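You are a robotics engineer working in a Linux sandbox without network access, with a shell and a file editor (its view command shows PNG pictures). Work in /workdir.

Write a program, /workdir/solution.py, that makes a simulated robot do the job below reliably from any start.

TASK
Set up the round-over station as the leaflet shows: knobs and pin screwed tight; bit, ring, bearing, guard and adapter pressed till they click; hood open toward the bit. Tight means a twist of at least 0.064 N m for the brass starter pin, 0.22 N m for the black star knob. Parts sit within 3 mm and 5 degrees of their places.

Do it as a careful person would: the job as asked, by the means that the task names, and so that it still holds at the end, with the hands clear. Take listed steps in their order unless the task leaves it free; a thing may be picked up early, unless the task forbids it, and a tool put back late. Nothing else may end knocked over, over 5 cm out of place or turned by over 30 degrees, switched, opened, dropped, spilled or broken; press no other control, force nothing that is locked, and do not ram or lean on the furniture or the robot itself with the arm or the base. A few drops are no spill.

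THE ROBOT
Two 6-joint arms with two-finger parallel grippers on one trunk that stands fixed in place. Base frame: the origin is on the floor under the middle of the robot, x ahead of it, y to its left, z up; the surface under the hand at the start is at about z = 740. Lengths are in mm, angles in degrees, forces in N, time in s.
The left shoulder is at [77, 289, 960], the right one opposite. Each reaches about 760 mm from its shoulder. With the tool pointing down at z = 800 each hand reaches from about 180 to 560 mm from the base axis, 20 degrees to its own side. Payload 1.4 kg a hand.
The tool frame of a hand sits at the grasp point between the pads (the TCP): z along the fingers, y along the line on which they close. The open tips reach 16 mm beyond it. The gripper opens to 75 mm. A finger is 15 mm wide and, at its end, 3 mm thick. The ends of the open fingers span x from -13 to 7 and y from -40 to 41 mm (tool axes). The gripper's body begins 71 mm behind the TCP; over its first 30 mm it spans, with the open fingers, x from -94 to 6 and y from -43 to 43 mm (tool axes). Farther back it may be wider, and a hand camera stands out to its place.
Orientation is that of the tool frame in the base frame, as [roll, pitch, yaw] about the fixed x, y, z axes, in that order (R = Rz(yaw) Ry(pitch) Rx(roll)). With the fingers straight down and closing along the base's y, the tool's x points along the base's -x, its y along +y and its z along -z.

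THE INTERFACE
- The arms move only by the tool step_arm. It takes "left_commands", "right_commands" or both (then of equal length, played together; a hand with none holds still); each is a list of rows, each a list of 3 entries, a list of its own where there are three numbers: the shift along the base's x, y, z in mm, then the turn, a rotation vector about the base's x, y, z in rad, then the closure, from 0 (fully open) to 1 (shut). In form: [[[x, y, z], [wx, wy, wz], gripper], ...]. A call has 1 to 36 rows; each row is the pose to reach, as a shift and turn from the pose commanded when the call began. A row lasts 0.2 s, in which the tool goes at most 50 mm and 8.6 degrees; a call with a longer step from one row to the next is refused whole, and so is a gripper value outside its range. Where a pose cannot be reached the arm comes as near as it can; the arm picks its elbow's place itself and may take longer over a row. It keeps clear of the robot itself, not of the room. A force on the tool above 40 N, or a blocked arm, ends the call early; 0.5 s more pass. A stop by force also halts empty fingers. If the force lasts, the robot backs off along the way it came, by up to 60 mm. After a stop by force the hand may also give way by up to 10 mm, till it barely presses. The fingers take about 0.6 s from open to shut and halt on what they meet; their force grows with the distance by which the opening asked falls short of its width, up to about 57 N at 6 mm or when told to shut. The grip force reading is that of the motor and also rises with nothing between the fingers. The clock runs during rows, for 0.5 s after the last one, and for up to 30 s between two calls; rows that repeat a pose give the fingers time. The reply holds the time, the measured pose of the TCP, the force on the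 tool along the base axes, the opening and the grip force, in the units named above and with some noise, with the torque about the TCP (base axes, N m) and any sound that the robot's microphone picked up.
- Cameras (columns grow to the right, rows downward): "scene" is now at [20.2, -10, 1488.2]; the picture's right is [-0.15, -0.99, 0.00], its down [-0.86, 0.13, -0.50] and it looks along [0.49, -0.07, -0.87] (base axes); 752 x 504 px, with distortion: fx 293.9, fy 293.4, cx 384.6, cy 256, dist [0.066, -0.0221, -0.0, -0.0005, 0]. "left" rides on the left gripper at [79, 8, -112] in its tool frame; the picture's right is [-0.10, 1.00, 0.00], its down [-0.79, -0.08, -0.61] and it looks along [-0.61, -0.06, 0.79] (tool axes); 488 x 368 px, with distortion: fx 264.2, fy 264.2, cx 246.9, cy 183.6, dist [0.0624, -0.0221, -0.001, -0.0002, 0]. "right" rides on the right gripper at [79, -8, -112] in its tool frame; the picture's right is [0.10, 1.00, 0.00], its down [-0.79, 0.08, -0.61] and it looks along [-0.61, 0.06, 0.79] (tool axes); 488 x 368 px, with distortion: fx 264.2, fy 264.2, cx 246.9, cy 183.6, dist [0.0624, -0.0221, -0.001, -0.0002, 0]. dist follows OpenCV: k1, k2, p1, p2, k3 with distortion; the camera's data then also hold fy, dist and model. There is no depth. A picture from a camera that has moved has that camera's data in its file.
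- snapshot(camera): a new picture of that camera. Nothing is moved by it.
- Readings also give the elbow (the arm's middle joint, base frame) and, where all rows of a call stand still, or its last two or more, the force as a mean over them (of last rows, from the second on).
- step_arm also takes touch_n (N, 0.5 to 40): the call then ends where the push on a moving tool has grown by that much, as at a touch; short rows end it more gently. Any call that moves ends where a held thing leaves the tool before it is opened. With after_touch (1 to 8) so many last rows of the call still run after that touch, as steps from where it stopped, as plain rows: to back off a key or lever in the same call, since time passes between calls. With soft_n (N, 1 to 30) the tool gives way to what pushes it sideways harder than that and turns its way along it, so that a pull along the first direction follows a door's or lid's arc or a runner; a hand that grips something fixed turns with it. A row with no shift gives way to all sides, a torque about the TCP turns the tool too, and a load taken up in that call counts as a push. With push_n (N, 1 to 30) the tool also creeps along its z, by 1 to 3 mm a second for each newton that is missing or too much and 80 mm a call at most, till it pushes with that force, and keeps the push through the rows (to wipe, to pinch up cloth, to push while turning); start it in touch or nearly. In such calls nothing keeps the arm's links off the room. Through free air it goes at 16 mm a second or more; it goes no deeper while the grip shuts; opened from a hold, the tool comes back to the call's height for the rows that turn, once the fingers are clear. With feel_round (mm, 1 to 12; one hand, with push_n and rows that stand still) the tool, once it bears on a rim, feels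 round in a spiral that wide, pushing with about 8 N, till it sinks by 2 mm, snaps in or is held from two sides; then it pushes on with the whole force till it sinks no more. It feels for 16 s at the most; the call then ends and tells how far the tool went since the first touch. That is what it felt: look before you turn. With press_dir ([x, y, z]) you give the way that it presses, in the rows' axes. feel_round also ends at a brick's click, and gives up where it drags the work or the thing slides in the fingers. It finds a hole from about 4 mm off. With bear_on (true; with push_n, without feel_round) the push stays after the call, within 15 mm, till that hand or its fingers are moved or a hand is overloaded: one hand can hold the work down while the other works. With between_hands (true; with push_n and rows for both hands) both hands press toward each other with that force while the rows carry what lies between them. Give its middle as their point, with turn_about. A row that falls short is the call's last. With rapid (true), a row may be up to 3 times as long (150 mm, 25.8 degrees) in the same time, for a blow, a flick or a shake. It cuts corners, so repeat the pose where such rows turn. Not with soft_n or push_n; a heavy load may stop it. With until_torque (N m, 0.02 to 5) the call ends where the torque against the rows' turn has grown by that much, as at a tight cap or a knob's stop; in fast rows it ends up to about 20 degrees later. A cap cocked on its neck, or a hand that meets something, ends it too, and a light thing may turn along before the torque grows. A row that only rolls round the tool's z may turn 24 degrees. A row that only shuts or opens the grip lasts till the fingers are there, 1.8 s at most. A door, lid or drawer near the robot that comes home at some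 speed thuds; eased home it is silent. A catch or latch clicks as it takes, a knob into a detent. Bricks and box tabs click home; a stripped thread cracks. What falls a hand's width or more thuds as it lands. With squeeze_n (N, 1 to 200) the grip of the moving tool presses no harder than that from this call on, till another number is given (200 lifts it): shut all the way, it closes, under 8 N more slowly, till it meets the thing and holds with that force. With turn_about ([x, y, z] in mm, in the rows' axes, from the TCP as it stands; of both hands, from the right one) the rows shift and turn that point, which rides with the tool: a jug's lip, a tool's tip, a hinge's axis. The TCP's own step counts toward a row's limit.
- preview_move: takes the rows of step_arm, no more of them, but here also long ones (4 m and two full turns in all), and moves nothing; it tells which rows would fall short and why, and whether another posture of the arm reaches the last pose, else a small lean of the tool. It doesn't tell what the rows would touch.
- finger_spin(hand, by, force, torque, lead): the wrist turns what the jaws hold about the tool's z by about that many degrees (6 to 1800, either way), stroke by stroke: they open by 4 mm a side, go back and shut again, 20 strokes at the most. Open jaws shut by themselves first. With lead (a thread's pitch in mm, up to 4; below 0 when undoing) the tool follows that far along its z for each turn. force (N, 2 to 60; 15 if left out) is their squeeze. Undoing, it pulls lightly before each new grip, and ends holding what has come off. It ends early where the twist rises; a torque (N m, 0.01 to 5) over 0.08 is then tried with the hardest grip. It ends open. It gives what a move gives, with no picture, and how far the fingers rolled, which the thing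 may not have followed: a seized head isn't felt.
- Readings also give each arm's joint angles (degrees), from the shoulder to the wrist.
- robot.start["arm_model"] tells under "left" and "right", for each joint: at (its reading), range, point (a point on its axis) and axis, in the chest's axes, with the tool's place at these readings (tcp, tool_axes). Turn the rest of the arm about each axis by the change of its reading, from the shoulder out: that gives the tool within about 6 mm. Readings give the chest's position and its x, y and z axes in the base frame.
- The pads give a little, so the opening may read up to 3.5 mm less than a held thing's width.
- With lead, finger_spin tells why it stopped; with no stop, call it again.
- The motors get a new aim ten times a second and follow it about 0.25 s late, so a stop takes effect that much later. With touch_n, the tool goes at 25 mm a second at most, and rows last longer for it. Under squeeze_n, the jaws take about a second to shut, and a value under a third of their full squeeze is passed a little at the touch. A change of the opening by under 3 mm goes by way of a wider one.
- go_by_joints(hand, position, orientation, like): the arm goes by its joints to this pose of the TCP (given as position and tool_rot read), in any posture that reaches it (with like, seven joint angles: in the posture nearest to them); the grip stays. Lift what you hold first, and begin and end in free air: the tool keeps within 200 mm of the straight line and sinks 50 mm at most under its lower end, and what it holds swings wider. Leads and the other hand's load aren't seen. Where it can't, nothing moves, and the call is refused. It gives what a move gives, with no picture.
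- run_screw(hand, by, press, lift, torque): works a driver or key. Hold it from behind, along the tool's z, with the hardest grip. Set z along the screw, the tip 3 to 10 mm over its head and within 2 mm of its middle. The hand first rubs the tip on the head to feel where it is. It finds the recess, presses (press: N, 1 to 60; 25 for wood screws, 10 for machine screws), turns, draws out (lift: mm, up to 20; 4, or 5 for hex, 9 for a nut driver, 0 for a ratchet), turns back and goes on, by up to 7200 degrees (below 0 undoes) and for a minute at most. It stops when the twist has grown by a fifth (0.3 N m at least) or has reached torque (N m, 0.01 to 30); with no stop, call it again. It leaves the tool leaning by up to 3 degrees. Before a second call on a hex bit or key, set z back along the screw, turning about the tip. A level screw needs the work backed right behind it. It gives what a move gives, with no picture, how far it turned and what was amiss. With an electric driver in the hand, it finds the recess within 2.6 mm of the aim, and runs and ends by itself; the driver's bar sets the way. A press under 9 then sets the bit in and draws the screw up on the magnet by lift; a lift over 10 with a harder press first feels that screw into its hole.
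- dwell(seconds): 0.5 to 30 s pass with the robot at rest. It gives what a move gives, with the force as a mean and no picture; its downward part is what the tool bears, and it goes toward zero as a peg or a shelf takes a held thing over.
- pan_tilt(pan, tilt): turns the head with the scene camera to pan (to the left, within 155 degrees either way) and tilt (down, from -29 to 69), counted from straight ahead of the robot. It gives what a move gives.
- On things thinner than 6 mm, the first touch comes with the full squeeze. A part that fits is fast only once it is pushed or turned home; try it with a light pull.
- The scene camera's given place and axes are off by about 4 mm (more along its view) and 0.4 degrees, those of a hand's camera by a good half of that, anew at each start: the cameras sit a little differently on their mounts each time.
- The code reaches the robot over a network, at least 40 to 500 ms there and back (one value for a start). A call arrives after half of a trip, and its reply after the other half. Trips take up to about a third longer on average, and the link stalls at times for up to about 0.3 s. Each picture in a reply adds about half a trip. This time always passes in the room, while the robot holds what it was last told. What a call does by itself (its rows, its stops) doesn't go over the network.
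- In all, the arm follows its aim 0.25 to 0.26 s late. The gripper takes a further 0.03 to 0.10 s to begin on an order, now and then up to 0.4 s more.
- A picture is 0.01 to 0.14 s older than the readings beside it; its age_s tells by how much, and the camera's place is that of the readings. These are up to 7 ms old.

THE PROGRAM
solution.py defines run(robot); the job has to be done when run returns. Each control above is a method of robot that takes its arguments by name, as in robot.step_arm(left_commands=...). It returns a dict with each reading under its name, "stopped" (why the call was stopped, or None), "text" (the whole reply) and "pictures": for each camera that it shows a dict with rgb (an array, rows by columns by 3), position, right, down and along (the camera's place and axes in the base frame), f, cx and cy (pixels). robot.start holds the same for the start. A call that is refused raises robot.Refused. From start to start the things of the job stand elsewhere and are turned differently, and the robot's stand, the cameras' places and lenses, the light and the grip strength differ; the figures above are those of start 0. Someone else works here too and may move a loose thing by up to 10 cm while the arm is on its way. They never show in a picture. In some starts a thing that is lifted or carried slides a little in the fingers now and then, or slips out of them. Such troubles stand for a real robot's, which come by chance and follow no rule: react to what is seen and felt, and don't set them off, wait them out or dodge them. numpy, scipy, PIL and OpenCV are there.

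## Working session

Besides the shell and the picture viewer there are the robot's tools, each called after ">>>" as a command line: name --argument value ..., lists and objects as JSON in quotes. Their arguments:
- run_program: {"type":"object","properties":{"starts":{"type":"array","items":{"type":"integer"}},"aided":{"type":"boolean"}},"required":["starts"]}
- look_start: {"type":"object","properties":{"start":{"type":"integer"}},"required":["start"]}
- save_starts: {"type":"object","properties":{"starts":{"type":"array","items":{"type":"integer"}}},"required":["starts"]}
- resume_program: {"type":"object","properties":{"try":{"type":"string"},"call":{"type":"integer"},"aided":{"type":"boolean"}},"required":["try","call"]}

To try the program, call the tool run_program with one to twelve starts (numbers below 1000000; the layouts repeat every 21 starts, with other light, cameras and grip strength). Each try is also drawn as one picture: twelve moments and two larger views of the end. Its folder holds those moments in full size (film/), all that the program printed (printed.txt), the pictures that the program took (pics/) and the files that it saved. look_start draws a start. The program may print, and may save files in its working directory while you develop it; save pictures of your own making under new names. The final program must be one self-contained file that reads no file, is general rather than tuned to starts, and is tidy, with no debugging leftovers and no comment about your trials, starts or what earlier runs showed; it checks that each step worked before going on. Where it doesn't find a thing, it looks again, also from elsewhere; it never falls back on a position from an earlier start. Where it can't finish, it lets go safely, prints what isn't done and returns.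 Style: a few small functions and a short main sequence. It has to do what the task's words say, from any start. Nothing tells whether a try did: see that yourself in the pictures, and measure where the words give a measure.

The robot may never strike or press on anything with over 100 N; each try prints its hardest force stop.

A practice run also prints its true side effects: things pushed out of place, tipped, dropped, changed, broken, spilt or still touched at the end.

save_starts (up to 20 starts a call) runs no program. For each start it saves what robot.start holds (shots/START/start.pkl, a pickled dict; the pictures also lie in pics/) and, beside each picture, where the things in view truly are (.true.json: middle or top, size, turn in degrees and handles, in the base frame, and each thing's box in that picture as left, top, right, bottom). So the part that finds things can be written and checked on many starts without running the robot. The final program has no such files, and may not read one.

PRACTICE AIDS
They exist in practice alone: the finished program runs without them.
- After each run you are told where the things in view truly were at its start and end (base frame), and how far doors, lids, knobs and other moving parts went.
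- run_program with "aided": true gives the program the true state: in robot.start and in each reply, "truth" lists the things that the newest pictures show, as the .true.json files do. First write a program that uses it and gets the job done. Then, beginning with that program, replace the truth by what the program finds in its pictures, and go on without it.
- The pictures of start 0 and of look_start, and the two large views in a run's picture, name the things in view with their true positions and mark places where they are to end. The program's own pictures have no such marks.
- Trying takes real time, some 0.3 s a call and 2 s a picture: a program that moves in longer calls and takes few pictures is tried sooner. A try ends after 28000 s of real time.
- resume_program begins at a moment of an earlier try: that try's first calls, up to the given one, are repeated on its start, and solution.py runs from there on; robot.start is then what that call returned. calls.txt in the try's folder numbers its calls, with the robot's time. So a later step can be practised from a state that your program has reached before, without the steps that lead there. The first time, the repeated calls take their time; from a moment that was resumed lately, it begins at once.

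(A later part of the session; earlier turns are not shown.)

```bash
cd /workdir/src; cat s3_world.py
```

```text
# ---------------------------------------------------------------- what is known of the room

def doubt(across, up, tilt, yaw):
    """Standard deviations of a pose, from mm and degrees."""
    return np.array([across, across, up, tilt * DEG, tilt * DEG, yaw * DEG])


SLACK = doubt(.6, .6, .15, .15)
ON_TABLE, SEATED = doubt(10, .3, .1, 7), doubt(.25, .25, .3, .6)
NUDGED, SLID = doubt(4, 1, 1, 4), doubt(3, 3, 6, 3)
SEEN = .45


class World:
    """Kalman filter. A frame rests on its parent: the base (None), a thing or a hand."""

    def __init__(self):
        self.x, self.P = np.zeros(0), np.zeros((0, 0))
        self.slots, self.rest, self.parent = {}, {}, {}
        self.read, self.basis, self.opening = {}, {}, {}
        self.things = []
        for hand in HANDS:
            self.forget(hand + " arm", ARM_DOUBT)
            self.forget(hand + " slack", SLACK)
        self.put("table", None, at(z=TABLE), np.zeros(6))

    def forget(self, key, sigma):
        if key not in self.slots:
            self.slots[key] = len(self.x) + np.arange(len(sigma))
            self.x, self.P = np.pad(self.x, (0, len(sigma))), np.pad(self.P, (0, len(sigma)))
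        i = self.slots[key]
        self.x[i] = self.P[i] = self.P[:, i] = 0
        self.P[i, i] = np.square(sigma)

    def loosen(self, key, sigma):
        self.P[self.slots[key], self.slots[key]] += np.square(sigma)

    def put(self, name, parent, rest, sigma):
        self.parent[name], self.rest[name] = parent, rest
        self.forget(name, sigma)
        if kind_of(name) in SHAPES and name not in self.things:
            self.things.append(name)

    def attach(self, name, parent, sigma):
        """Leave a thing where it is, and let it follow another frame from now on."""
        self.put(name, parent, inv(self.pose(parent)) @ self.pose(name), sigma)

    def note_arm(self, hand, read, q):
        if hand in self.read:
            kept = np.exp(-norm(step_between(self.read[hand], read) * [1, 1, 1, 200, 200, 200]) / 150)
            i = self.slots[hand + " slack"]
            self.x[i] *= kept
            self.P[i] *= kept
            self.P[:, i] *= kept
            self.loosen(hand + " slack", SLACK * np.sqrt(1 - kept ** 2))
        self.read[hand], self.basis[hand] = read, error_basis(hand, q)

    def arm_error(self, hand, basis):
        return basis @ self.x[self.slots[hand + " arm"]] + self.x[self.slots[hand + " slack"]]

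    def pose(self, name):
        if name is None:
            return np.eye(4)
        if name in HANDS:
            return moved(self.read[name], self.arm_error(name, self.basis[name]))
        return self.pose(self.parent[name]) @ self.rest[name] @ pose(*np.split(self.x[self.slots[name]], 2))

    def jacobian(self, name):
        """The twist of a frame about the base's origin for each entry of the state."""
        if name is None:
            return np.zeros((6, len(self.x)))
        if name in HANDS:
            J, about = self.jacobian(None), adjoint(at(*self.pose(name)[:3, 3]))
            J[:, self.slots[name + " arm"]], J[:, self.slots[name + " slack"]] = about @ self.basis[name], about
            return J
        J = self.jacobian(self.parent[name])
        J[:, self.slots[name]] = adjoint(self.pose(name))
        return J

    def family(self, name):
        """A thing and all that rests on it."""
        return [name] + [n for child in self.things if self.parent[child] == name for n in self.family(child)]

    def root(self, name):
        return self.root(self.parent[name]) if self.parent[name] in self.things else name

    def pieces(self, name):
        """The solids of a thing or of a hand's fingers, with their poses."""
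        T = self.pose(name)
        if name in HANDS:
            return [(T @ at(y=side * self.opening[name] / 2), FINGERS[side]) for side in (-1, 1)]
        return [(T, SHAPES[kind_of(name)])]

    def scene(self, without=()):
        palms = [(self.pose(hand), SHAPES["palm"]) for hand in HANDS if hand not in without]
        return palms + [p for name in (*self.things, *HANDS) if name not in without for p in self.pieces(name)]


def cast(pieces, eye, rays):
    """Distance, colour and upward part of the normal where each ray first meets a solid."""
    depth, colour, up = np.full(len(rays), np.inf), np.full((len(rays), 3), np.nan), np.zeros(len(rays))
    for T, solids in pieces:
        start, ways = carry(inv(T), eye), rays @ T[:3, :3]
        for solid in solids:
            centre = solid.middle - start
            k = np.flatnonzero(centre @ centre - (ways @ centre) ** 2 < solid.radius ** 2)
            if not len(k):
                continue
            normals = solid.planes[:, :3]
            closing = ways[k] @ normals.T + 1e-9
            reach = -(normals @ start + solid.planes[:, 3]) / closing
            entries = np.where(closing < 0, reach, -np.inf)
            enter, leave = entries.max(1), np.where(closing > 0, reach, np.inf).min(1)
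            rising = (normals @ T[2, :3])[entries.argmax(1)]
            for x, y, r in solid.bores:
                flat = ways[k, :2]
                off = start[:2] + flat * enter[:, None] - (x, y)
                a, b, c = (flat * flat).sum(1) + 1e-12, (off * flat).sum(1), (off * off).sum(1) - r * r
                enter = np.where(c < 0, enter + (np.sqrt(np.maximum(b * b - a * c, 0)) - b) / a, enter)
                rising = np.where(c < 0, 0, rising)
            hit = (0 < enter) & (enter < np.minimum(leave, depth[k]))
            depth[k[hit]], colour[k[hit]], up[k[hit]] = enter[hit], solid.colour, rising[hit]
    return depth, colour, up


def clearance(pieces, points):
    """How far each point stays from the solids at least, up to 40 mm."""
    gaps = np.full(len(points), 40.0)
    for T, solids in pieces:
        local = carry(inv(T), points)
        for solid in solids:
            k = np.flatnonzero(((local - solid.middle) ** 2).sum(1) < (solid.radius + 40) ** 2)
            if len(k):
                outside = (local[k] @ solid.planes[:, :3].T + solid.planes[:, 3]).max(1)
                for x, y, r in solid.bores:
                    outside = np.maximum(outside, r - norm(local[k, :2] - (x, y), axis=1))
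                gaps[k] = np.minimum(gaps[k], outside)
    return gaps


# ---------------------------------------------------------------- pictures

def camera_pose(picture):
    axes = np.array([picture["right"], picture["down"], picture["along"]]).T
    return pose(picture["position"], Rotation.from_matrix(axes).as_rotvec())


class Picture:
    def __init__(self, data, camera):
        self.frame, self.rgb, self.fields = camera + " camera", data["rgb"].astype(np.float32), {}
        self.size = np.array(self.rgb.shape[1::-1])
        self.f, self.c = np.array([data["f"], data["fy"]]), np.array([data["cx"], data["cy"]])
        self.dist = np.array(data["dist"], float)
        smooth = cv2.GaussianBlur(self.rgb, (0, 0), .7)
        gx, gy = cv2.Sobel(smooth, -1, 1, 0, scale=.25), cv2.Sobel(smooth, -1, 0, 1, scale=.25)
        scale = 1 / (np.sqrt((gx * gx + gy * gy).sum(2, keepdims=True)) + 20)
        gx, gy = gx * scale, gy * scale
        self.gradients = np.dstack([gx, gy, (gx * gx - gy * gy).sum(2), 2 * (gx * gy).sum(2)])

    def pixels(self, points):
        """Where points in the camera's frame show."""
        z = np.maximum(points[..., 2], 1e-3)
        x, y = np.clip(points[..., 0] / z, -1.7, 1.7), np.clip(points[..., 1] / z, -1.2, 1.2)
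        k1, k2, p1, p2, k3 = self.dist
        r = x * x + y * y
        gain = 1 + r * (k1 + r * (k2 + r * k3)) + 2 * (p1 * y + p2 * x)
        return np.stack([x * gain + p2 * r, y * gain + p1 * r], -1) * self.f + self.c

    def rays(self, pixels):
        K = np.array([[self.f[0], 0, self.c[0]], [0, self.f[1], self.c[1]], [0, 0, 1]])
        flat = cv2.undistortPoints(pixels.reshape(-1, 1, 2), K, self.dist).reshape(-1, 2)
        return unit(np.c_[flat, np.ones(len(flat))])

    def inside(self, pixels):
        return ((pixels > 3) & (pixels < self.size - 4)).all(-1)

    def response(self, pixels, edges, blur):
        """How well the picture's gradients suit the edges, for each set of pixel places."""
        if blur not in self.fields:
            field = cv2.GaussianBlur(self.gradients, (0, 0), blur) * np.sqrt(1 + blur ** 2 / 2, dtype=np.float32)
            field[[0, -1]] = field[:, [0, -1]] = 0
            self.fields[blur] = field.reshape(-1, 8)
        u, v = np.clip(pixels + .5, 0, self.size - 1).astype(np.int32).T
        n, step = edges.normals, edges.steps
        plain = np.where(step.any(1), .3, 1)
        wanted = np.c_[step * n[:, :1], step * n[:, 1:], plain * (n[:, 0] ** 2 - n[:, 1] ** 2), plain * 2 * n.prod(1)]
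        found = self.fields[blur].take((v * self.size[0] + u).T, axis=0)
        return found.reshape(len(found), -1) @ wanted.astype(np.float32).ravel()

    def profiles(self, edges, reach):
        """The contrast across each edge, in steps of half a pixel."""
        offsets = np.arange(-reach - 1, reach + 1.1, .5)
        along = edges.normals[:, ::-1] * (1, -1)
        across = edges.pixels[:, None] + offsets[:, None] * edges.normals[:, None]
        rgb = sum(cv2.remap(self.rgb, (across + k * along[:, None]).astype(np.float32), None, cv2.INTER_CUBIC,
                            borderMode=cv2.BORDER_REPLICATE) for k in (-.8, 0, .8)) / 3
        change = (rgb[:, 4:] + rgb[:, 3:-1] - rgb[:, :-4] - rgb[:, 1:-3]) / 3
        size, agreed = norm(change, axis=2), np.einsum("nsc,nc->ns", change, edges.steps)
        agreed = np.maximum(agreed, 0) * np.clip(1.4 * agreed / (size + 1e-6), 0, 1)
        return np.where(edges.steps.any(1)[:, None], agreed, size), offsets[2:-2]


def nearest_peaks(profiles, offsets, expected, width):
    """For each edge, the offset and weight of the clearest contrast near the expected offset."""
    middle = profiles[:, 1:-1]
    peak = (middle >= profiles[:, :-2]) & (middle > profiles[:, 2:]) & (middle > 4)
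    worth = peak * middle / (middle + 15) * np.exp(-.5 * ((offsets[1:-1] - expected[:, None]) / width) ** 2)
    i, j = np.arange(len(worth)), worth.argmax(1)
    a, b, c = profiles[i, j], profiles[i, j + 1], profiles[i, j + 2]
    found = worth[i, j] > 0
    return found * (offsets[j + 1] + .25 * (a - c) / np.minimum(a - 2 * b + c, -1e-6)), found * b / (b + 15)


class Edges:
    """The edge samples of some things that a picture should show."""

    def __init__(self, world, picture, names, blockers, most=2000):
        camera = world.pose(picture.frame)
        eye, into = camera[:3, 3], inv(camera)
        parts = [(i, into @ T, solid.edges_from(carry(inv(T), eye)))
                 for i, name in enumerate(names) for T, solids in world.pieces(name) for solid in solids]
        self.owners = np.concatenate([np.full(len(e), i) for i, _, e in parts])
        self.points = np.vstack([carry(T, e[:, :3]) for _, T, e in parts])
        ways = np.vstack([e[:, 3:] @ T[:3, :3].T for _, T, e in parts])
        self.pixels = picture.pixels(self.points)
        along = picture.pixels(self.points + .5 * ways) - self.pixels
        self.normals, self.steps = unit(along)[:, ::-1] * (1, -1), np.zeros_like(ways)
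        depth = self.points[:, 2]
        self.keep((depth > 30) & picture.inside(self.pixels) & (norm(along, axis=1) * depth > .1 * picture.f[0]))
        self.thin(3 * most)
        if len(self.points):
            self.drop_hidden(picture, camera, blockers)
        self.thin(most)

    def keep(self, which):
        self.__dict__ = {key: value[which] for key, value in vars(self).items()}

    def thin(self, most):
        self.keep(np.random.default_rng(0).permutation(len(self.points))[:most])

    def drop_hidden(self, picture, camera, blockers):
        """Also notes the change of colour across an edge, where the model can tell it."""
        beside = [picture.rays(self.pixels + k * self.normals) for k in (1.3, -1.3)]
        rays = np.vstack([unit(self.points), *beside]) @ camera[:3, :3].T
        depth, colour, up = (a.reshape(3, len(self.points), -1) for a in cast(blockers, camera[:3, 3], rays))
        lit = colour * (.8 + .2 * up)
        step = np.nan_to_num(lit[1] - lit[2]) * (colour[1] != colour[2]).any(1, keepdims=True)
        self.steps = unit(step) * (norm(step, axis=1, keepdims=True) > 35)
        self.keep((depth[..., 0] + [[1], [12], [12]] > norm(self.points, axis=1)).all(0))

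    def flow(self, picture):
        """Pixel motion for a twist of the samples in the camera's frame."""
        x, y, z = self.points.T
        shift = np.moveaxis(np.array([[z, 0 * z, -x], [0 * z, z, -y]]) / z ** 2, 2, 0) * picture.f[:, None]
        return np.concatenate([shift, np.cross(self.points[:, None], shift)], axis=2)


# ---------------------------------------------------------------- fitting the models

def relative(world, picture, names):
    """The twists of things in the camera's frame for each entry of the state."""
    into, own = adjoint(inv(world.pose(picture.frame))), world.jacobian(picture.frame)
    return np.vstack([into @ (world.jacobian(name) - own) for name in names])


def align(picture, edges, spread):
    """Random search for the twist, within its covariance, that lays the edges on the picture."""
    rng, flow = np.random.default_rng(0), edges.flow(picture)
    metric, firmness = np.einsum("nij,nik->jk", flow, flow) / len(flow), inv(spread)
    width = np.sqrt(np.trace(metric @ spread))
    if width < 1.2:
        return np.zeros(6)

    def draw(covariance, n):
        return rng.normal(size=(n, 6)) @ np.linalg.cholesky((covariance + covariance.T) / 2).T

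    twists = draw(2 * spread, int(np.clip(300 * width, 800, 4000)))
    for blur in [b for b in (6, 4, 3, 2, 1.5) if b < width / 2] + [1.5, 1, 1]:
        places = edges.pixels + (twists @ flow.reshape(-1, 6).T).reshape(len(twists), -1, 2)
        worth = picture.response(places, edges, blur) - .3 * ((twists @ firmness) * twists).sum(1)
        best = twists[np.argsort(-worth)[:24]]
        steps = draw(inv(firmness + metric / blur ** 2), 600) * rng.uniform(.1, 1, (600, 1))
        twists = np.vstack([best, np.tile(best, (25, 1)) + steps])
    return best[0]


def fit(world, picture, names, least=SEEN):
    """Fit things that move as one. Returns how much of each shows as its model says (nan: out of view).

    The filter takes the result in only if the share of all edges is at least `least`; else all shares are 0.
    """
    start = world.x.copy()
    edges = Edges(world, picture, names, world.scene(), 300)
    if len(edges.points) < 12:
        return dict.fromkeys(names, np.nan)
    G = relative(world, picture, names[:1])
    scatter = adjoint(at(*edges.points.mean(0))) * doubt(.06, .12, .06, .06)
    spread = G @ world.P @ G.T + scatter @ scatter.T
    world.x += world.P @ G.T @ np.linalg.solve(spread, align(picture, edges, spread))
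    for widths in ((2.5, 2, 1.5, 1), (1, .8, .7)):
        edges, G = Edges(world, picture, names, world.scene()), relative(world, picture, names)
        if len(edges.points) < 12:
            world.x = start
            return dict.fromkeys(names, np.nan)
        n = len(edges.points)
        A = np.zeros((n, len(names), 6))
        A[np.arange(n), edges.owners] = np.einsum("ni,nij->nj", edges.normals, edges.flow(picture))
        A = A.reshape(n, -1)
        spread = G @ world.P @ G.T + np.kron(np.eye(len(names)), scatter @ scatter.T)
        profiles, offsets = picture.profiles(edges, 2 + int(2 * widths[0]))
        behind, twist = G @ (start - world.x), np.zeros(len(G))
        for width in widths:
            found, weight = nearest_peaks(profiles, offsets, A @ twist, width)
            weight *= np.where(edges.steps.any(1), 1, .6) / (1 + ((found - A @ twist) / (.7 * width)) ** 2) ** 2
            information = A.T @ (A * weight[:, None])
            gain = inv(np.eye(len(G)) + information @ spread)
            pull = gain @ A.T @ (weight * (found - A @ behind))
            twist = behind + spread @ pull
        world.x = start + world.P @ G.T @ pull
    met = (weight > 0) & (abs(found - A @ twist) < 1)
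    if met.mean() < least:
        world.x = start
        return dict.fromkeys(names, 0.0)
    world.P -= world.P @ G.T @ gain @ information @ G @ world.P
    world.P = (world.P + world.P.T) / 2
    counts = np.bincount(edges.owners, minlength=len(names))
    return {name: met[edges.owners == i].mean() if counts[i] >= 12 else np.nan for i, name in enumerate(names)}


def fit_wider(world, picture, names, key, sigma):
    """Fit; where the match is weak, try also with more doubt about one frame and keep the better."""
    before = world.x.copy(), world.P.copy()
    shares = fit(world, picture, names)
    if not shares[names[0]] < .62:
        return shares
    narrow, (world.x, world.P) = (world.x, world.P), before
    world.loosen(key, sigma)
    wide = fit(world, picture, names)
    if wide[names[0]] > shares[names[0]] + .1:
        return wide
    world.x, world.P = narrow
    return shares


# ---------------------------------------------------------------- searching a picture

def shade(rgb):
    """Hue and brightness, in units of their usual spread."""
    total = rgb.sum(-1, keepdims=True) + 30
    return np.concatenate([(rgb + 10) / total / .045, np.log(total) / .3], -1).astype(np.float32)


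def rendered(world, picture, pieces, low, high, n):
    """A grid of pixels with the points, in the camera's frame, and the colours that the model shows there."""
    pixels = np.array(list(product(*np.linspace(low, high, n).T)))
    pixels = pixels[picture.inside(pixels)]
    camera, rays = world.pose(picture.frame), picture.rays(pixels)
    depth, colour, _ = cast(pieces, camera[:3, 3], rays @ camera[:3, :3].T)
    hit = np.isfinite(depth)
    return pixels[hit], rays[hit] * depth[hit, None], colour[hit]


def balanced(world, picture):
    """The picture's shades, with its light and colour cast taken out."""
    pixels, _, colours = rendered(world, picture, world.scene(), (4, 4), picture.size - 5, 40)
    u, v = pixels.astype(int).T
    return shade(cv2.blur(picture.rgb, (2, 2)) / np.nanmedian(picture.rgb[v, u] / colours, axis=0))


def likeness(shades, pixels, colours):
    """How far each set of pixels has these colours, from 0 to 1; metal may have any."""
    u, v = np.moveaxis(np.clip(pixels + .5, 0, np.array(shades.shape[1::-1]) - 1).astype(np.int32), -1, 0)
    return np.nan_to_num(np.exp(-.5 * np.square(shades[v, u] - shade(colours)).sum(-1)), nan=.5).mean(-1)


def looks_of(world, picture, name, others, most):
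    """A thing's visible edges, and points on its faces with their colours."""
    own = [piece for member in world.family(name) for piece in world.pieces(member)]
    edges = Edges(world, picture, world.family(name), own + others, most)
    if len(edges.points) < 20:
        return edges, [], []
    return edges, *rendered(world, picture, own, edges.pixels.min(0), edges.pixels.max(0), int(most ** .5))[1:]


def evidence(world, picture, shades, name):
    """How many of a thing's edges show sharply in the picture, their share, and how far its colours match."""
    edges, points, colours = looks_of(world, picture, name, world.scene(world.family(name)), 900)
    if not len(points):
        return 0, 0, 0
    edges.steps *= 0
    profiles, offsets = picture.profiles(edges, 4)
    sharp = profiles[:, abs(offsets) <= 1].max(1) - np.median(profiles, 1) > 3.5
    return sharp.sum(), sharp.mean(), likeness(shades, picture.pixels(points), colours)


def free_spots(world, picture, name, area):
    """Places on the table with room for a thing, that no other thing hides."""
    spots = np.array(list(product(np.arange(*area[:2], 6), np.arange(*area[2:], 6), [TABLE + 30])))
    corners = np.vstack([solid.corners[:, :2] for solid in SHAPES[kind_of(name)]])
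    room = min(*corners.max(0), *-corners.min(0), 30) - 8
    camera = world.pose(picture.frame)
    ways = spots - camera[:3, 3]
    others = world.scene(["table", *world.family(name)])
    clear = (cast(others, camera[:3, 3], unit(ways))[0] > norm(ways, axis=1)) & (clearance(others, spots) > room)
    return spots[clear & picture.inside(picture.pixels(carry(inv(camera), spots)))] - (0, 0, 30)


def candidates(world, picture, shades, name, area, stances):
    """The likeliest poses of a thing that rests in one of these stances."""
    camera, spots, found, kept = world.pose(picture.frame), free_spots(world, picture, name, area), [], []
    if not len(spots):
        return []
    middle = spots[norm(spots - spots.mean(0), axis=1).argmin()]
    blur = np.clip(round(6 * picture.f[0] / norm(middle - camera[:3, 3])), 2, 6)
    shifts = ((spots - middle) @ camera[:3, :3])[:, None].astype(np.float32)
    for stance in stances:
        world.put(name, None, at(*middle) @ stance, ON_TABLE)
        edges, points, colours = looks_of(world, picture, name, world.pieces("table"), 90)
        if len(points):
            worth = np.concatenate([picture.response(picture.pixels(edges.points + part), edges, blur)
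                                    * likeness(shades, picture.pixels(points + part), colours)
                                    for part in np.array_split(shifts, 1 + len(shifts) // 500)]) / len(edges.points)
            found += [(worth[i], at(*spots[i]) @ stance) for i in np.argsort(-worth)[:20]]
    for _, T in sorted(found, key=lambda pair: -pair[0]):
        if len(kept) < 10 and all(norm(step_between(T, other) * [1, 1, 1, 60, 60, 60]) > 20 for other in kept):
            kept.append(T)
    return kept


def search(world, picture, name, area, stances):
    """Look for a thing all over an area. Returns the poses that it may have, the likeliest first."""
    before, trials = world.pose(name), []
    world.put(name, None, at(z=-1000), ON_TABLE)
    shades = balanced(world, picture)
    for T in candidates(world, picture, shades, name, area, stances):
        world.put(name, None, T, ON_TABLE)
        x, P = world.x.copy(), world.P.copy()
        fit(world, picture, world.family(name), 0)
        count, share, alike = evidence(world, picture, shades, name)
        trials.append((count * (2 - 1 / (share + .01)) * alike, world.pose(name), share, alike))
        world.x, world.P = x, P
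    trials.sort(key=lambda trial: -trial[0])
    world.trials = trials
    found = [T for worth, T, share, alike in trials if share > .72 and alike > .2]
    world.put(name, None, found[0] if found else before, ON_TABLE)
    if found:
        fit(world, picture, world.family(name), 0)
    return found
```

```bash
cd /workdir/src; cat s4_motion.py s5_plan.py
```

```text
# ---------------------------------------------------------------- looking and moving

def tool(x, y, z, yaw=0.0, pitch=0.0):
    """A tool pose; with pitch, the wrist leans back toward the hand's camera."""
    return at(x, y, z, yaw) @ pose(turn=(0, -pitch, 0)) @ DOWN


def raised(T, height):
    return at(z=height) @ T


def between(A, B, share):
    return moved(A, step_between(A, B) * share)


@lru_cache
def hand_points(opening):
    """Points on the outside of the gripper, its camera and the wrist, in the tool frame."""
    points = []
    for side in (-1, 1):
        for solid in FINGERS[side]:
            for share in np.linspace(0, 1, 4, endpoint=False):
                front, back, inner, rear = solid.corners[:4] * (1 - share) + solid.corners[4:] * share
                points += [p + (0, side * opening / 2, 0) for p in (back, inner, *np.linspace(front, rear, 4))]
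    half = max(45, opening / 2 + 28)
    points += product(np.linspace(-94, 10, 5), np.linspace(-half, half, 5), (-71, -101))
    points += product((55, 80, 105), (-30, 0, 30), (-88, -112, -140))
    points += [(x - 44, y, z) for x, y in disc(36)[::10] for z in (-130, -170, -210)]
    return np.array(points)


def thing_points(name):
    return np.vstack([solid.edges[::2, :3] for solid in SHAPES[kind_of(name)]])


def within_reach(hand, T):
    """That pose, or the nearest one toward the arm's foot that the arm reaches."""
    inward = unit(np.array([60, 300 * side_of(hand), T[2, 3]]) - T[:3, 3])
    for back in range(0, 160, 8):
        if joints_for(hand, at(*inward * back) @ T) is not None:
            return at(*inward * back) @ T
    raise Trouble("a place is out of reach")


class Cell:
    """The robot, with what it knows of the room."""

    def __init__(self, robot):
        self.robot, self.world, self.sounds = robot, World(), ""
        self.take(robot.start)
        self.aim, self.closure = dict(self.world.read), dict.fromkeys(HANDS, 0.0)
        for hand in HANDS:
            mount = inv(self.world.read[hand]) @ camera_pose(robot.start["pictures"][hand])
            self.world.put(hand + " camera", hand, mount, doubt(1.3, 2.6, .2, .2))

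    def take(self, reply):
        self.reply, self.joints = reply, {}
        for hand in HANDS:
            turn = Rotation.from_euler("xyz", reply[hand + "_tool_rot"], degrees=True).as_rotvec()
            self.joints[hand] = np.delete(reply[hand + "_joint angles"], 2) * DEG
            self.world.note_arm(hand, pose(reply[hand + "_position"], turn), self.joints[hand])
            self.world.opening[hand] = reply[hand + "_opening"]

    def held(self, hand):
        return [name for name in self.world.things if self.world.parent[name] == hand]

    def force(self, hand):
        return np.array(self.reply.get(hand + "_mean force", self.reply[hand + "_wrist_force"]))

    def snapshot(self, camera):
        reply, world = self.robot.snapshot(camera=camera), self.world
        data, self.sounds = reply["pictures"][camera], self.sounds + (reply.get("heard") or "")
        if camera + " camera" not in world.rest:
            world.put("scene camera", None, camera_pose(data), doubt(3, 6, .4, .4))
        self.picture = Picture(data, camera)
        return self.picture

    def look(self, hand, *wanted):
        """Fit the plate, these things and what the hand holds to a new picture; returns how well each shows."""
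        picture, world, shares = self.snapshot(hand), self.world, {}
        held = self.held(hand)
        if not held and world.opening[hand] > 30:
            fit(world, picture, [hand])
        apart = [name for first in (*held, *wanted) for name in world.family(first)]
        for first in dict.fromkeys(("plate", *map(world.root, wanted), *held, *wanted)):
            names = [name for name in world.family(first) if first in apart or name not in apart]
            if first == "plate":
                shares.update(fit_wider(world, picture, names, hand + " slack", 3 * SLACK))
            else:
                shares.update(fit_wider(world, picture, names, first, SLID if first in held else NUDGED))
        return shares

    def send(self, hand, poses, hold=1, **options):
        """Run the hand through these commanded poses. Returns why it stopped early, if it did."""
        poses = list(poses) + [poses[-1]] * hold
        for first in range(0, len(poses), 36):
            part = poses[first:first + 36]
            steps = [step_between(self.aim[hand], T) for T in part]
            rows = [[step[:3].tolist(), step[3:].tolist(), self.closure[hand]] for step in steps]
            self.take(self.robot.step_arm(**{hand + "_commands": rows}, **options))
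            self.sounds += self.reply.get("heard") or ""
            stop = self.reply["stopped"] or ("out of reach" if "out of reach" in self.reply["text"] else None)
            self.aim[hand] = self.world.read[hand] if stop or "push_n" in options else part[-1]
            if stop:
                return stop
        return None

    def shift(self, hand, step, pace=6, hold=1, **options):
        """Move by a step from the commanded pose, at so many mm a row."""
        step = np.pad(np.array(step, float), (0, 6 - len(step)))
        n = int(max(norm(step[:3]) / pace, norm(step[3:]) / (.4 * DEG * pace))) + 1
        return self.send(hand, [moved(self.aim[hand], step * (i + 1) / n) for i in range(n)], hold, **options)

    def jaws(self, hand, opening, **options):
        self.closure[hand] = float(np.clip(1 - opening / 75, 0, 1))
        return self.send(hand, [self.aim[hand]], 2, **options)

    def reading_for(self, hand, T):
        """What the hand's pose reads when it truly is at T."""
        q = joints_for(hand, within_reach(hand, T))
        return moved(T, -self.world.arm_error(hand, error_basis(hand, q)))

    def route(self, hand, goal, height):
        """Commanded poses: up to that height, across by the joints, and down to the goal."""
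        ends = [self.aim[hand], self.reading_for(hand, goal)]
        tops = [within_reach(hand, raised(T, max(0, height - T[2, 3]))) for T in ends]
        a, b = (joints_for(hand, T) for T in tops)
        across = []
        for share in np.linspace(0, 1, int(abs(b - a).max() / (2 * DEG)) + 2):
            T = chain(hand, a + (b - a) * share)[0]
            across.append(raised(T, max(0, between(*tops, share)[2, 3] - T[2, 3])))
        return np.array([between(ends[0], tops[0], share) for share in np.linspace(0, 1, 8)] + across
                        + [between(tops[1], ends[1], share) for share in np.linspace(0, 1, 8)])

    def travel(self, hand, goal, pace=26):
        """Go to a pose through free air, as low as the things on the way allow."""
        world, held = self.world, self.held(hand)
        if norm(step_between(self.aim[hand], world.read[hand]) * [1, 1, 1, 100, 100, 100]) > 6:
            self.aim[hand] = world.read[hand]
        points = np.vstack([hand_points(round(max(world.opening[hand], 75 * (1 - self.closure[hand]))))[::2]]
                           + [carry(inv(world.pose(hand)) @ world.pose(name), thing_points(name)) for name in held])
        obstacles, error = world.scene([hand, *held]), world.pose(hand) @ inv(world.read[hand])
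        for height in np.arange(min(goal[2, 3], self.aim[hand][2, 3]), 1030, 14):
            path = self.route(hand, goal, height)
            gaps = clearance(obstacles, np.vstack([carry(error @ T, points) for T in path])).reshape(len(path), -1).min(1)
            ends = [np.maximum(0, norm(path[:, :2, 3] - T[:2, 3], axis=1) - 10) / 3 for T in (path[0], path[-1])]
            if (gaps > np.minimum(16, np.minimum(gaps[0] + ends[0], gaps[-1] + ends[1]) - 3)).all():
                break
        lengths = [max(norm(step[:3]), norm(step[3:]) / DEG * 4.5) for step in map(step_between, path, path[1:])]
        along = np.r_[0, np.cumsum(lengths)] + np.arange(len(path)) * 1e-6
        time = np.linspace(0, 1, int(1.4 * along[-1] / pace) + 3)[1:]
        marks = np.interp(along[-1] * (time - .4 * np.sin(2 * np.pi * time) / (2 * np.pi)), along, range(len(path)))
        stop = self.send(hand, [between(path[int(m)], path[min(int(m) + 1, len(path) - 1)], m % 1) for m in marks], 4)
        if stop:
            raise Trouble(f"the {hand} hand stopped on its way: {stop}")

    def park(self, hand):
        aside = tool(250, 440 * side_of(hand), 1000)
        if norm(self.miss(hand, aside)[:3]) > 30:
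            self.travel(hand, aside)

    def miss(self, name, goal):
        return step_between(self.world.pose(name), goal)

    def nudge(self, hand, name, step, pace=4, **options):
        """Move the hand so that its tool, or the part in it, makes a step."""
        now, grip = self.world.pose(name), self.world.pose(hand)
        return self.shift(hand, step_between(grip, moved(now, step) @ inv(now) @ grip), pace, 2, **options)


# ---------------------------------------------------------------- the leaflet's steps, and how to grip for them

class Place:
    """Where a part rests on a base. It meets its guide `entry` higher, coming from `aside` along x."""

    def __init__(self, base, rest, entry=0.0, aside=0.0, short=0.0):
        self.base, self.rest, self.entry, self.aside, self.short = base, rest, entry, aside, short


SEATS = {
    "bit": Place("plate", at(0, 0, -33.8), 22.4),
    "ring": Place("plate", at(0, 0, -6.4), 6.4, short=4),
    "bearing": Place("bit", at(0, 0, 40.3), 9.1),
    "pin": Place("plate", at(-50, -65), 9, short=6),
    "fence": Place("plate", at(68), 15.5),
    "left knob": Place("plate", at(68, 100, 5.7), 9.8, short=6),
    "right knob": Place("plate", at(68, -100, 5.7), 9.8, short=6),
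    "hood": Place("fence", at(-11.9), 5.7, aside=5),
    "adapter": Place("hood", at(0, 0, 35.1), 19),
    "right featherboard": Place("fence", at(-49.4, -92, 49.9), 9, aside=-4),
    "left featherboard": Place("fence", at(-49.4, 92, 49.9), 9, aside=-4),
    "guard": Place("fence", at(-49.4, 0, 49.9), 9),
}
CLICKS = ("bit", "ring", "bearing", "adapter", "guard")
TWISTS = {"pin": .18, "knob": .42}
ROUND = ("bit", "ring", "bearing", "pin", "knob", "adapter")


class Grip:
    """Where the fingers take a part, in its frame: their width, and how low their tips go."""

    def __init__(self, width, low, yaws, pad=7, x=0, ys=(0,)):
        self.width, self.low, self.yaws, self.pad, self.x, self.ys = width, low, yaws, pad, x, ys
        self.wide, self.loose = round(min(75, width + 16)), round(width + 8)

    def tool_on_part(self, yaw, pitch, y):
        T = tool(self.x, y, 0, yaw, pitch) @ at(-.5 + .36 * self.pad, 0, -16 + .93 * self.pad)
        return raised(T, self.low - carry(T, np.array([(6.5, 0, 16), (-5, 0, 16), (-13, 0, 8)]))[:, 2].min())


def degrees(first, last, gap):
    return np.arange(first, last + .1, gap) * DEG


ALL_ROUND, SQUARE, PITCHES = degrees(-180, 168, 12), degrees(0, 180, 180), degrees(-20, 50, 5)
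GRIPS = {
    "bit": [Grip(32.4, 27.5, np.r_[degrees(-70, -40, 15), degrees(110, 140, 15)], 4)],
    "ring": [Grip(55.4, 2.5, ALL_ROUND, 2)],
    "bearing": [Grip(19, .5, ALL_ROUND, 4)],
    "pin": [Grip(13.6, 13, ALL_ROUND, 8)],
    "knob": [Grip(32, 39, degrees(18, 342, 36), 9)],
    "adapter": [Grip(34.4, 28, ALL_ROUND, 9)],
    "hood": [Grip(31.6, 38, ALL_ROUND, 8)],
    "fence": [Grip(18, 29, SQUARE + 90 * DEG, 11, -49.4, (0, -15, 15, -30, 30))],
    "featherboard": [Grip(22.2, 13, SQUARE, 8), Grip(16.2, 13, SQUARE + 90 * DEG, 8)],
    "guard": [Grip(50, 4, SQUARE, 7), Grip(17.1, 6, SQUARE + 90 * DEG, 6)],
}
Move = namedtuple("Move", "cost name hand grip hold place end")


def strain(hand, T, obstacles, opening, lifts=(0, 45)):
    """How awkward a tool pose is, with the lifts over it: infinite if out of reach or in collision."""
    room = np.inf
    for lift in lifts[::-1]:
        q = joints_for(hand, raised(T, lift))
        if q is None or abs(q[5]) > 113 * DEG:
            return np.inf
        room = min(room, joint_room(q) / DEG)
    gap = clearance(obstacles, carry(T, hand_points(opening))).min()
    return np.inf if gap < -.5 else 6 / (gap + 1.5) + 12 / (room + 2) + .3 * abs(q[4] - np.pi / 2)


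def easiest_move(world, name, start, place):
    """The easiest way to take a part at a pose and set it in a place; None if there is none."""
    kind, obstacles, best = kind_of(name), world.scene([*world.family(name), *HANDS]), None
    base = world.pose(place.base) @ at(z=place.short)
    ends = [place.rest @ at(yaw=yaw) for yaw in (ALL_ROUND if kind in ROUND else [0])]
    for pitch, grip, hand in product(sorted(PITCHES, key=lambda pitch: abs(pitch - 8 * DEG)), GRIPS[kind], HANDS):
        for y in grip.ys:
            least = abs(pitch - 8 * DEG) / (12 * DEG) + abs(y) / 30
            if best and least + .7 > best.cost:
                continue
            holds = [grip.tool_on_part(yaw, pitch, y) for yaw in grip.yaws]
            takes = np.array([strain(hand, start @ hold, obstacles, grip.wide) for hold in holds])
            for i in takes.argsort()[:1 if kind in ROUND else None]:
                if np.isfinite(takes[i]):
                    sets = np.array([strain(hand, base @ end @ holds[i], obstacles, grip.loose) for end in ends])
                    cost = least + takes[i] + sets.min()
                    if kind in TWISTS and place is SEATS[name]:
                        cost += 25 / max(np.isfinite(sets).sum() - 3, .1)
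                    if cost < (best.cost if best else 40):
                        best = Move(cost, name, hand, grip, holds[i], place, ends[sets.argmin()])
    return best


def stopovers(world, name):
    """Places where a part can be set down to be gripped anew."""
    if name in ON_HOLDER and kind_of(name) != "knob":
        twins = [SEATS[other] for other in SEATS if other != name and kind_of(other) == kind_of(name)]
        places = [Place("holder", ON_HOLDER[name], 14), *twins]
    elif name == "fence":
        x, y = world.pose(name)[:2, 3]
        places = [Place("table", at(a, b, 0, yaw_of(world.pose(name)) - turn))
                  for a, b, turn in product(np.arange(330, x + 20, 30), (y + 10, y + 40, y + 70), degrees(0, 30, 15))]
    else:
        places = [Place("table", at(x, y)) for x, y in product((270, 320), range(-200, 201, 50))]
    others = world.scene(["table", *world.family(name), *HANDS])
    points = lambda place: carry(world.pose(place.base) @ place.rest, thing_points(name))
    return [place for place in places if clearance(others, points(place)).min() > (12 if place.base == "table" else -2)]


def next_move(world, name):
    """The move into the part's seat or, if no grip serves for that, to a stopover."""
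    start, seat = world.pose(name), SEATS[name]
    direct = easiest_move(world, name, start, seat)
    if direct:
        return direct
    pairs = []
    for place in stopovers(world, name):
        second = easiest_move(world, name, world.pose(place.base) @ place.rest, seat)
        first = second and easiest_move(world, name, start, place)
        if first:
            pairs.append((first.cost + second.cost, first))
    if not pairs:
        raise Trouble(f"no grip brings the {name} to its place")
    return min(pairs, key=lambda pair: pair[0])[1]
```

```bash
cd /workdir/src; cat s6_job.py; cd ../dev; cat build.py debug.py
```

```text
# ---------------------------------------------------------------- finding things

def upright(first, last, gap, lift=0):
    return [at(z=lift, yaw=yaw) for yaw in degrees(first, last, gap)]


WHERE = {
    "plate": ((330, 600, -250, 150), upright(-20, 20, 5, 39.8)),
    "leaflet": ((560, 850, -400, 150), upright(-21, 21, 3)),
    "other leaflet": ((560, 850, 150, 800), upright(-21, 21, 3)),
    "holder": ((280, 680, 0, 480), upright(-45, 45, 5)),
    "fence": ((280, 700, -580, -150), upright(50, 130, 4)),
    "adapter": ((200, 720, -520, 100), [at()]),
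    "hood": ((180, 680, -520, 100), upright(-180, 165, 15)),
}


def overview(cell):
    for hand in HANDS:
        cell.park(hand)
    return cell.snapshot("scene")


def survey(cell):
    cell.take(cell.robot.pan_tilt(pan=0, tilt=60))
    picture = overview(cell)
    for name, where in WHERE.items():
        cell.world.put(name, None, at(z=-1000), ON_TABLE)
        for part in ON_HOLDER if name == "holder" else ():
            cell.world.put(part, name, ON_HOLDER[part], SEATED)
        search(cell.world, picture, name, *where)


def viewpoints(world, name):
    """Hands and tool poses with a free view of a thing, the easiest first."""
    spot, views = raised(world.pose(name), 20)[:3, 3], []
    obstacles = world.scene([name, *HANDS])
    for hand, yaw, pitch in product(HANDS, degrees(-90, 90, 30), degrees(-5, 25, 15)):
        T = tool(*spot, yaw, pitch) @ at(z=-105)
        eye = (T @ world.rest[hand + " camera"])[:3, 3]
        hidden = cast(obstacles, eye, unit(spot - eye)[None])[0][0] < norm(spot - eye)
        views.append((strain(hand, T, obstacles, 75, (0,)) + 3 * hidden + .3 * abs(yaw) - pitch, hand, T))
    return [(hand, T) for cost, hand, T in sorted(views, key=lambda view: view[0]) if np.isfinite(cost)]


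def examine(cell, name):
    """Search near a thing's supposed place with a hand's camera, if need be from another side."""
    world = cell.world
    x, y = world.pose(name)[:2, 3]
    for hand, T in viewpoints(world, name)[:9:4]:
        cell.park(HANDS[hand == "left"])
        cell.closure[hand] = 0
        cell.travel(hand, T)
        cell.look(hand)
        if search(world, cell.picture, name, (x - 50, x + 50, y - 50, y + 50), WHERE[name][1]):
            return True
    return False


def locate(cell, name):
    root = cell.world.root(name)
    if root not in WHERE or root == "plate":
        raise Trouble("lost " + name)
    search(cell.world, overview(cell), root, *WHERE[root])
    if root in ("hood", "adapter"):
        examine(cell, root)


def sight(cell, hand, name):
    if not cell.look(hand, name)[name] >= SEEN:
        raise Trouble(f"the {name} is not where it should be")


# ---------------------------------------------------------------- taking and placing

def lower(cell, hand, name, goal, stop, entry=-9, most=6):
    """Steer the tool or its part down to `stop` over a goal, until a push or a click. Returns the height reached.

    It waits over the guide's entry till it is in line, and goes straight on from there.
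    """
    waits = 0
    for _ in range(36):
        miss = cell.miss(name, goal())
        height, aside = -miss[2], norm(miss[:2])
        if abs(height - stop) < (.8 if stop < 5 else 2) or cell.force(hand)[2] > most or "snap" in cell.sounds:
            break
        stride = min(height - stop, max(3, .7 * (height - max(entry + 2, -2))))
        if entry + 1 < height < entry + 6 and aside > .8 and waits < 5:
            stride, waits = height - entry - 3, waits + 1
        step = miss * (.9 if aside > 3 else .6) * (height > entry + 1)
        cell.nudge(hand, name, np.r_[step[:2], -stride, step[3:]], max(1.6, stride / 3))
    return -cell.miss(name, goal())[2]


def ease(cell, hand):
    """Take the push off what the hand bears on."""
    if cell.force(hand)[2] > 5:
        cell.shift(hand, (0, 0, cell.force(hand)[2] / 2), 3, 2)


def take(cell, move):
    world, name, hand = cell.world, move.name, move.hand
    goal = lambda: world.pose(name) @ move.hold
    cell.park(HANDS[hand == "left"])
    cell.closure[hand], cell.sounds = 1 - move.grip.wide / 75, ""
    cell.travel(hand, raised(goal(), 48))
    sight(cell, hand, name)
    lower(cell, hand, hand, goal, 22)
    sight(cell, hand, name)
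    if lower(cell, hand, hand, goal, 0) > 3:
        raise Trouble(f"the fingers met something beside the {name}")
    cell.jaws(hand, 0)
    if not -5 < world.opening[hand] - move.grip.width < 3:
        cell.jaws(hand, move.grip.wide)
        raise Trouble(f"the fingers missed the {name}")
    world.attach(name, hand, doubt(1.2, 1, 2, 4))
    cell.shift(hand, (0, 0, 40), 5, 2)
    sight(cell, hand, name)


def insert(cell, move):
    """Set the part into its guide; where it lands on the rim, lift it and aim anew."""
    world, name, hand, place = cell.world, move.name, move.hand, move.place
    goal = lambda: world.pose(place.base) @ move.end
    beside = lambda: world.pose(place.base) @ at(place.aside) @ move.end
    cell.travel(hand, raised(beside(), place.entry + 30) @ inv(world.pose(name)) @ world.pose(hand), 20)
    sight(cell, hand, name)
    for attempt in range(8):
        lower(cell, hand, name, beside, place.entry + 9)
        sight(cell, hand, name)
        over = cell.aim[hand]
        lower(cell, hand, name, goal, -4, place.entry, 5 + attempt / 2)
        if "snap" in cell.sounds:
            return
        sight(cell, hand, name)
        miss = cell.miss(name, goal())
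        if -miss[2] < max(place.short + 1.3, place.entry - 2.5) and norm(miss[:2]) < 2:
            return
        cell.shift(hand, step_between(cell.aim[hand], raised(over, 2)), 3, 2)
    raise Trouble(f"the {name} does not go in")


def press(cell, hand, name, goal):
    lower(cell, hand, name, goal, -8, 99, 30)
    if "snap" not in cell.sounds:
        raise Trouble("no click was heard")


def let_go(cell, move):
    world, name, hand = cell.world, move.name, move.hand
    ease(cell, hand)
    off = inv(world.pose(move.place.base) @ move.end) @ world.pose(name)
    world.put(name, move.place.base, move.end @ at(yaw=yaw_of(off)), doubt(1, 1, 1.5, 2))
    cell.jaws(hand, world.opening[hand] + 10)


def press_ring(cell, move):
    """Push it flush with the fingertips."""
    cell.shift(move.hand, (0, 0, 14), 5, 2)
    cell.jaws(move.hand, 43)
    goal = lambda: cell.world.pose("plate") @ raised(move.end, 6.4 - move.grip.low) @ move.hold
    lower(cell, move.hand, move.hand, goal, 6)
    press(cell, move.hand, move.hand, goal)


def leave(cell, move):
    """Lift the hand off a part and check that it sits in its place."""
    world, name, place = cell.world, move.name, move.place
    cell.shift(move.hand, (0, 0, 40), 6, 2)
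    sight(cell, move.hand, name)
    rest = inv(world.pose(place.base)) @ world.pose(name)
    off = step_between(move.end, rest)
    if place.base != "table":
        if norm(off[:3]) > 3 or tilt_of(rest) > 5 * DEG:
            raise Trouble(f"the {name} does not sit in its place")
        world.put(name, place.base, move.end @ at(yaw=off[5] * (kind_of(name) in ROUND)), SEATED)


# ---------------------------------------------------------------- screwing

def stroke_range(cell, hand, tool_at, now, obstacles, opening):
    """The lowest and highest angle, about the present one, at which the hand may hold a screw."""
    ends = []
    for way in (-1, 1):
        angles = now + way * degrees(0, 120, 4)
        free = [np.isfinite(strain(hand, tool_at(a, 3), obstacles, opening, (-3, 12))) for a in angles[1:]]
        ends.append(angles[max(0, np.argmin(free + [False]) - 2)])
    middle = np.clip(np.mean(ends), now - 60 * DEG, now + 60 * DEG)
    return max(ends[0], middle - 65 * DEG), min(ends[1], middle + 65 * DEG)


def screw(cell, move):
    """Turn a part down its thread, stroke by stroke, until the twist on it is high enough."""
    world, name, hand = cell.world, move.name, move.hand
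    axis, hold = world.pose(move.place.base) @ move.place.rest, inv(world.pose(name)) @ world.pose(hand)
    tool_at = lambda angle, height: axis @ at(z=height, yaw=angle) @ hold
    angle_now = lambda near: near + yaw_of(at(yaw=-near) @ inv(axis) @ world.pose(hand) @ inv(hold))

    def swing(first, last, height, **options):
        angles = np.linspace(first, last, int(abs(last - first) / (7 * DEG)) + 2)[1:]
        return cell.send(hand, [cell.reading_for(hand, tool_at(a, height)) for a in angles], 2, **options)

    angle, height = angle_now(0), move.place.short
    low, high = stroke_range(cell, hand, tool_at, angle, world.scene([name, *HANDS]), move.grip.loose)
    for _ in range(int(9 * 2 * np.pi / (high - low))):
        first, stopped = angle, swing(angle, low, height - 2.5, until_torque=.07)
        angle = angle_now(low) if stopped else low
        while stopped and angle > low:
            angle -= 2.5 * DEG
            swing(angle + DEG, angle, height - 1.5)
            if cell.reply[hand + "_wrist_torque"][2] > TWISTS[kind_of(name)]:
                swing(angle, angle_now(angle) + .5 * DEG, height)
                return
        height = max(0, height - (first - angle) / (2 * np.pi))
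        world.attach(name, move.place.base, SEATED)
        cell.jaws(hand, move.grip.loose + 2)
        swing(angle, high, height)
        cell.jaws(hand, 0)
        world.attach(name, hand, doubt(1, 1, 1, 3))
        angle = high
    raise Trouble(f"the {name} does not get tight")


# ---------------------------------------------------------------- the job

def carry_out(cell, move):
    name, final = move.name, move.place is SEATS[move.name]
    goal = lambda: cell.world.pose(move.place.base) @ move.end
    take(cell, move)
    insert(cell, move)
    if final and kind_of(name) in TWISTS:
        screw(cell, move)
    elif final and name in CLICKS and name != "ring":
        press(cell, move.hand, name, goal)
    elif name != "ring" and -cell.miss(name, goal())[2] > .8:
        lower(cell, move.hand, name, goal, -3, 99, 14)
    let_go(cell, move)
    if final and name == "ring":
        press_ring(cell, move)
    leave(cell, move)
    return final


def mount(cell, name):
    if name == "hood":
        examine(cell, name)
    for _ in range(3):
        try:
            if carry_out(cell, next_move(cell.world, name)):
                return
        except Trouble as trouble:
            print(trouble)
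            if cell.world.parent[name] in HANDS or cell.world.root(name) == "plate":
                overview(cell)
                raise
            locate(cell, name)
    raise Trouble("gave up")


def run(robot):
    cell = Cell(robot)
    survey(cell)
    for name in SEATS:
        mount(cell, name)
    for hand in HANDS:
        cell.park(hand)
import sys,glob,pickle,base64,os
# build.py final | - [run tag]   env STOP=name EXTRA=file
src=''.join(open(f).read() for f in sorted(glob.glob('/workdir/src/s[0-9]*.py')))
if sys.argv[1]!='final':
    if sys.argv[1]!='-': src+='\n'+open(sys.argv[1]).read()
    src+='\nSTOP=%r\n'%os.environ.get('STOP')
    if len(sys.argv)>2:
        d=sorted(glob.glob('/workdir/runs/%s*'%sys.argv[2]))[0]; S=pickle.load(open(d+'/states.pkl','rb')); n=min(k for k in S if S[k][0]==sys.argv[3]); src+='RESUME=(%d,%r,%r)\n'%(n,base64.b64encode(S[n][1]),S[n][0]); print('resume',os.path.basename(d),n)
    else: src+='RESUME=None\n'
    src+=open('/workdir/dev/debug.py').read()
compile(src,'s','exec'); open('/workdir/solution.py','w').write(src.rstrip()+'\n')


# ======== development harness
import pickle, time, zlib, base64, traceback, sys
np.set_printoptions(precision=1, suppress=True, linewidth=200)
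LOG = []; NCALL = [0]; OUT = open('trace.txt', 'w'); CELL = []
def ps(T): return '(%.1f %.1f %.1f y%.1f t%.1f)' % (*T[:3, 3], yaw_of(T) / DEG, tilt_of(T) / DEG)
def ms(m): return '[%.1f %.1f %.1f|%.1f %.1f %.1f]' % (*m[:3], *m[3:] / DEG)
def fs(f): return '[%.0f %.0f %.0f]' % tuple(f)
def say(*a): print('#%d' % NCALL[0], *a, file=OUT, flush=True)
_print = print
def print(*a, **k):
    _print(*a, **k)
    if 'file' not in k: say('PRINT', *a)
class Recorder:
    def __init__(s, robot): s.robot = robot; s.start = robot.start; s.Refused = robot.Refused
    def __getattr__(s, name):
        def call(**kw):
            r = getattr(s.robot, name)(**kw); NCALL[0] += 1
            keep = dict(r); keep['pictures'] = {c: dict(p, rgb=cv2.imencode('.jpg', p['rgb'], [1, 97, cv2.IMWRITE_JPEG_SAMPLING_FACTOR, 0x111111])[1]) for c, p in (r.get('pictures') or {}).items()}
            LOG.append(dict(n=NCALL[0], call=name, kw=kw, reply=keep))
            odd = [l for l in r['text'].split('\n') if l.split(':')[0] not in r and 'joints allow' not in l] if name != 'snapshot' else []
            odd += [k + ' ' + str(r[k])[:70] for k in ('heard', 'stopped') if r.get(k)]
            if odd: say('    !', ' / '.join(odd)[:260])
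            return r
        return call
def truth_of(word):
    return ' '.join('<%d %d %d y%d t%d>' % (*t['centre'], (t['yaw'] + 270) % 360 - 180, t['tilt']) for t in (LOG[-1]['reply'].get('truth') or []) if word in t['name'].split()[-1])
def world_now(w): return dict(x=w.x.copy(), slots=dict(w.slots), rest=dict(w.rest), parent=dict(w.parent), read=dict(w.read), basis=dict(w.basis), opening=dict(w.opening), things=list(w.things))
def _after(owner, name, then, first=None):
    f = getattr(owner, name) if owner else globals()[name]
    def g(*a, **k):
        if first: first(*a, **k)
        r = f(*a, **k); then(r, *a, **k); return r
    setattr(owner, name, g) if owner else globals().__setitem__(name, g)
def _looked(shares, cell, hand, *wanted):
    w = cell.world; LOG[-1].update(world=world_now(w), shares=shares)
    say('  look', 'plate %.2f' % shares.get('plate', np.nan), *['%s %.2f %s %s' % (n, shares.get(n, np.nan), ps(w.pose(n)), truth_of(kind_of(n))) for n in wanted])
_after(Cell, 'look', _looked)
def _snapped(pic, cell, camera): LOG[-1].update(world=world_now(cell.world))
_after(Cell, 'snapshot', _snapped)
def _nudged(r, cell, hand, name, *a, **k):
    goal = sys._getframe(2).f_locals.get('goal'); say('    v', ms(-cell.miss(name, goal())) if goal else '', fs(cell.force(hand)))
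_after(Cell, 'nudge', _nudged)
def _jaws(r, cell, hand, opening, **k):
    if sys._getframe(2).f_code.co_name != 'screw' or opening == 0: say('  jaws', '%.1f' % cell.world.opening[hand], fs(cell.force(hand)))
_after(Cell, 'jaws', _jaws)
def _sent(r, cell, hand, *a, **k):
    if sys._getframe(2).f_code.co_name == 'swing' and cell.closure[hand] == 1: say('    swing', ps(cell.world.pose(hand) @ DOWN), fs(cell.force(hand)), '<%.2f %.2f %.2f>' % tuple(cell.reply[hand + '_wrist_torque']))
_after(Cell, 'send', _sent)
def _searched(r, world, picture, name, *a, **k):
    LOG[-1].update(world=world_now(world)); say('search', name, ps(world.pose(name)), truth_of(kind_of(name)), ' '.join('%d/%.2f/%.2f/y%d' % (a, s, l, yaw_of(T) / DEG) for a, T, s, l in world.trials[:3]))
_after(None, 'search', _searched)
def _moving(cell, m):
    w = cell.world; say('MOVE', m.name, m.hand, '%.1f' % m.cost, ps(w.pose(m.name) @ m.hold @ DOWN), '>', m.place.base, ps(w.pose(m.place.base) @ m.end @ m.hold @ DOWN))
_after(None, 'carry_out', lambda *a: 0, _moving)
for _n in ('insert', 'examine', 'press', 'screw', 'let_go', 'leave', 'locate'):
    if _n in globals(): _after(None, _n, lambda *a, **k: 0, lambda *a, _n=_n, **k: say(' ', _n))
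STATES = {}
def checkpoint(cell, tag):
    if NCALL[0] not in STATES: STATES[NCALL[0]] = (tag, zlib.compress(pickle.dumps((vars(cell.world), {k: v for k, v in vars(cell).items() if k not in ('robot', 'world', 'picture', 'reply')})))); say('== checkpoint', tag)
_mount = mount
def mount(cell, name):
    if RESUME and list(SEATS).index(name) < list(SEATS).index(RESUME[2]): return
    if STOP == name: raise SystemError('stop')
    checkpoint(cell, name); return _mount(cell, name)
if RESUME:
    def _restore(cell, robot):
        cell.robot = robot; cell.world = World(); a, b = pickle.loads(zlib.decompress(base64.b64decode(RESUME[1])))
        vars(cell.world).update(a); vars(cell).update(b); cell.take(robot.robot.dwell(seconds=.5)); NCALL[0] = RESUME[0] + 1
    Cell.__init__ = _restore; survey = lambda cell: None
_run = run
def run(robot):
    try: _run(Recorder(robot)); say('END')
    except Exception: e = traceback.format_exc(); say('FAILED', e.strip().split('\n')[-1] if 'Trouble' in e[-150:] else e[-900:]); _print(e[-100:])
    finally: pickle.dump(LOG, open('log.pkl', 'wb')); pickle.dump(STATES, open('states.pkl', 'wb'))
```

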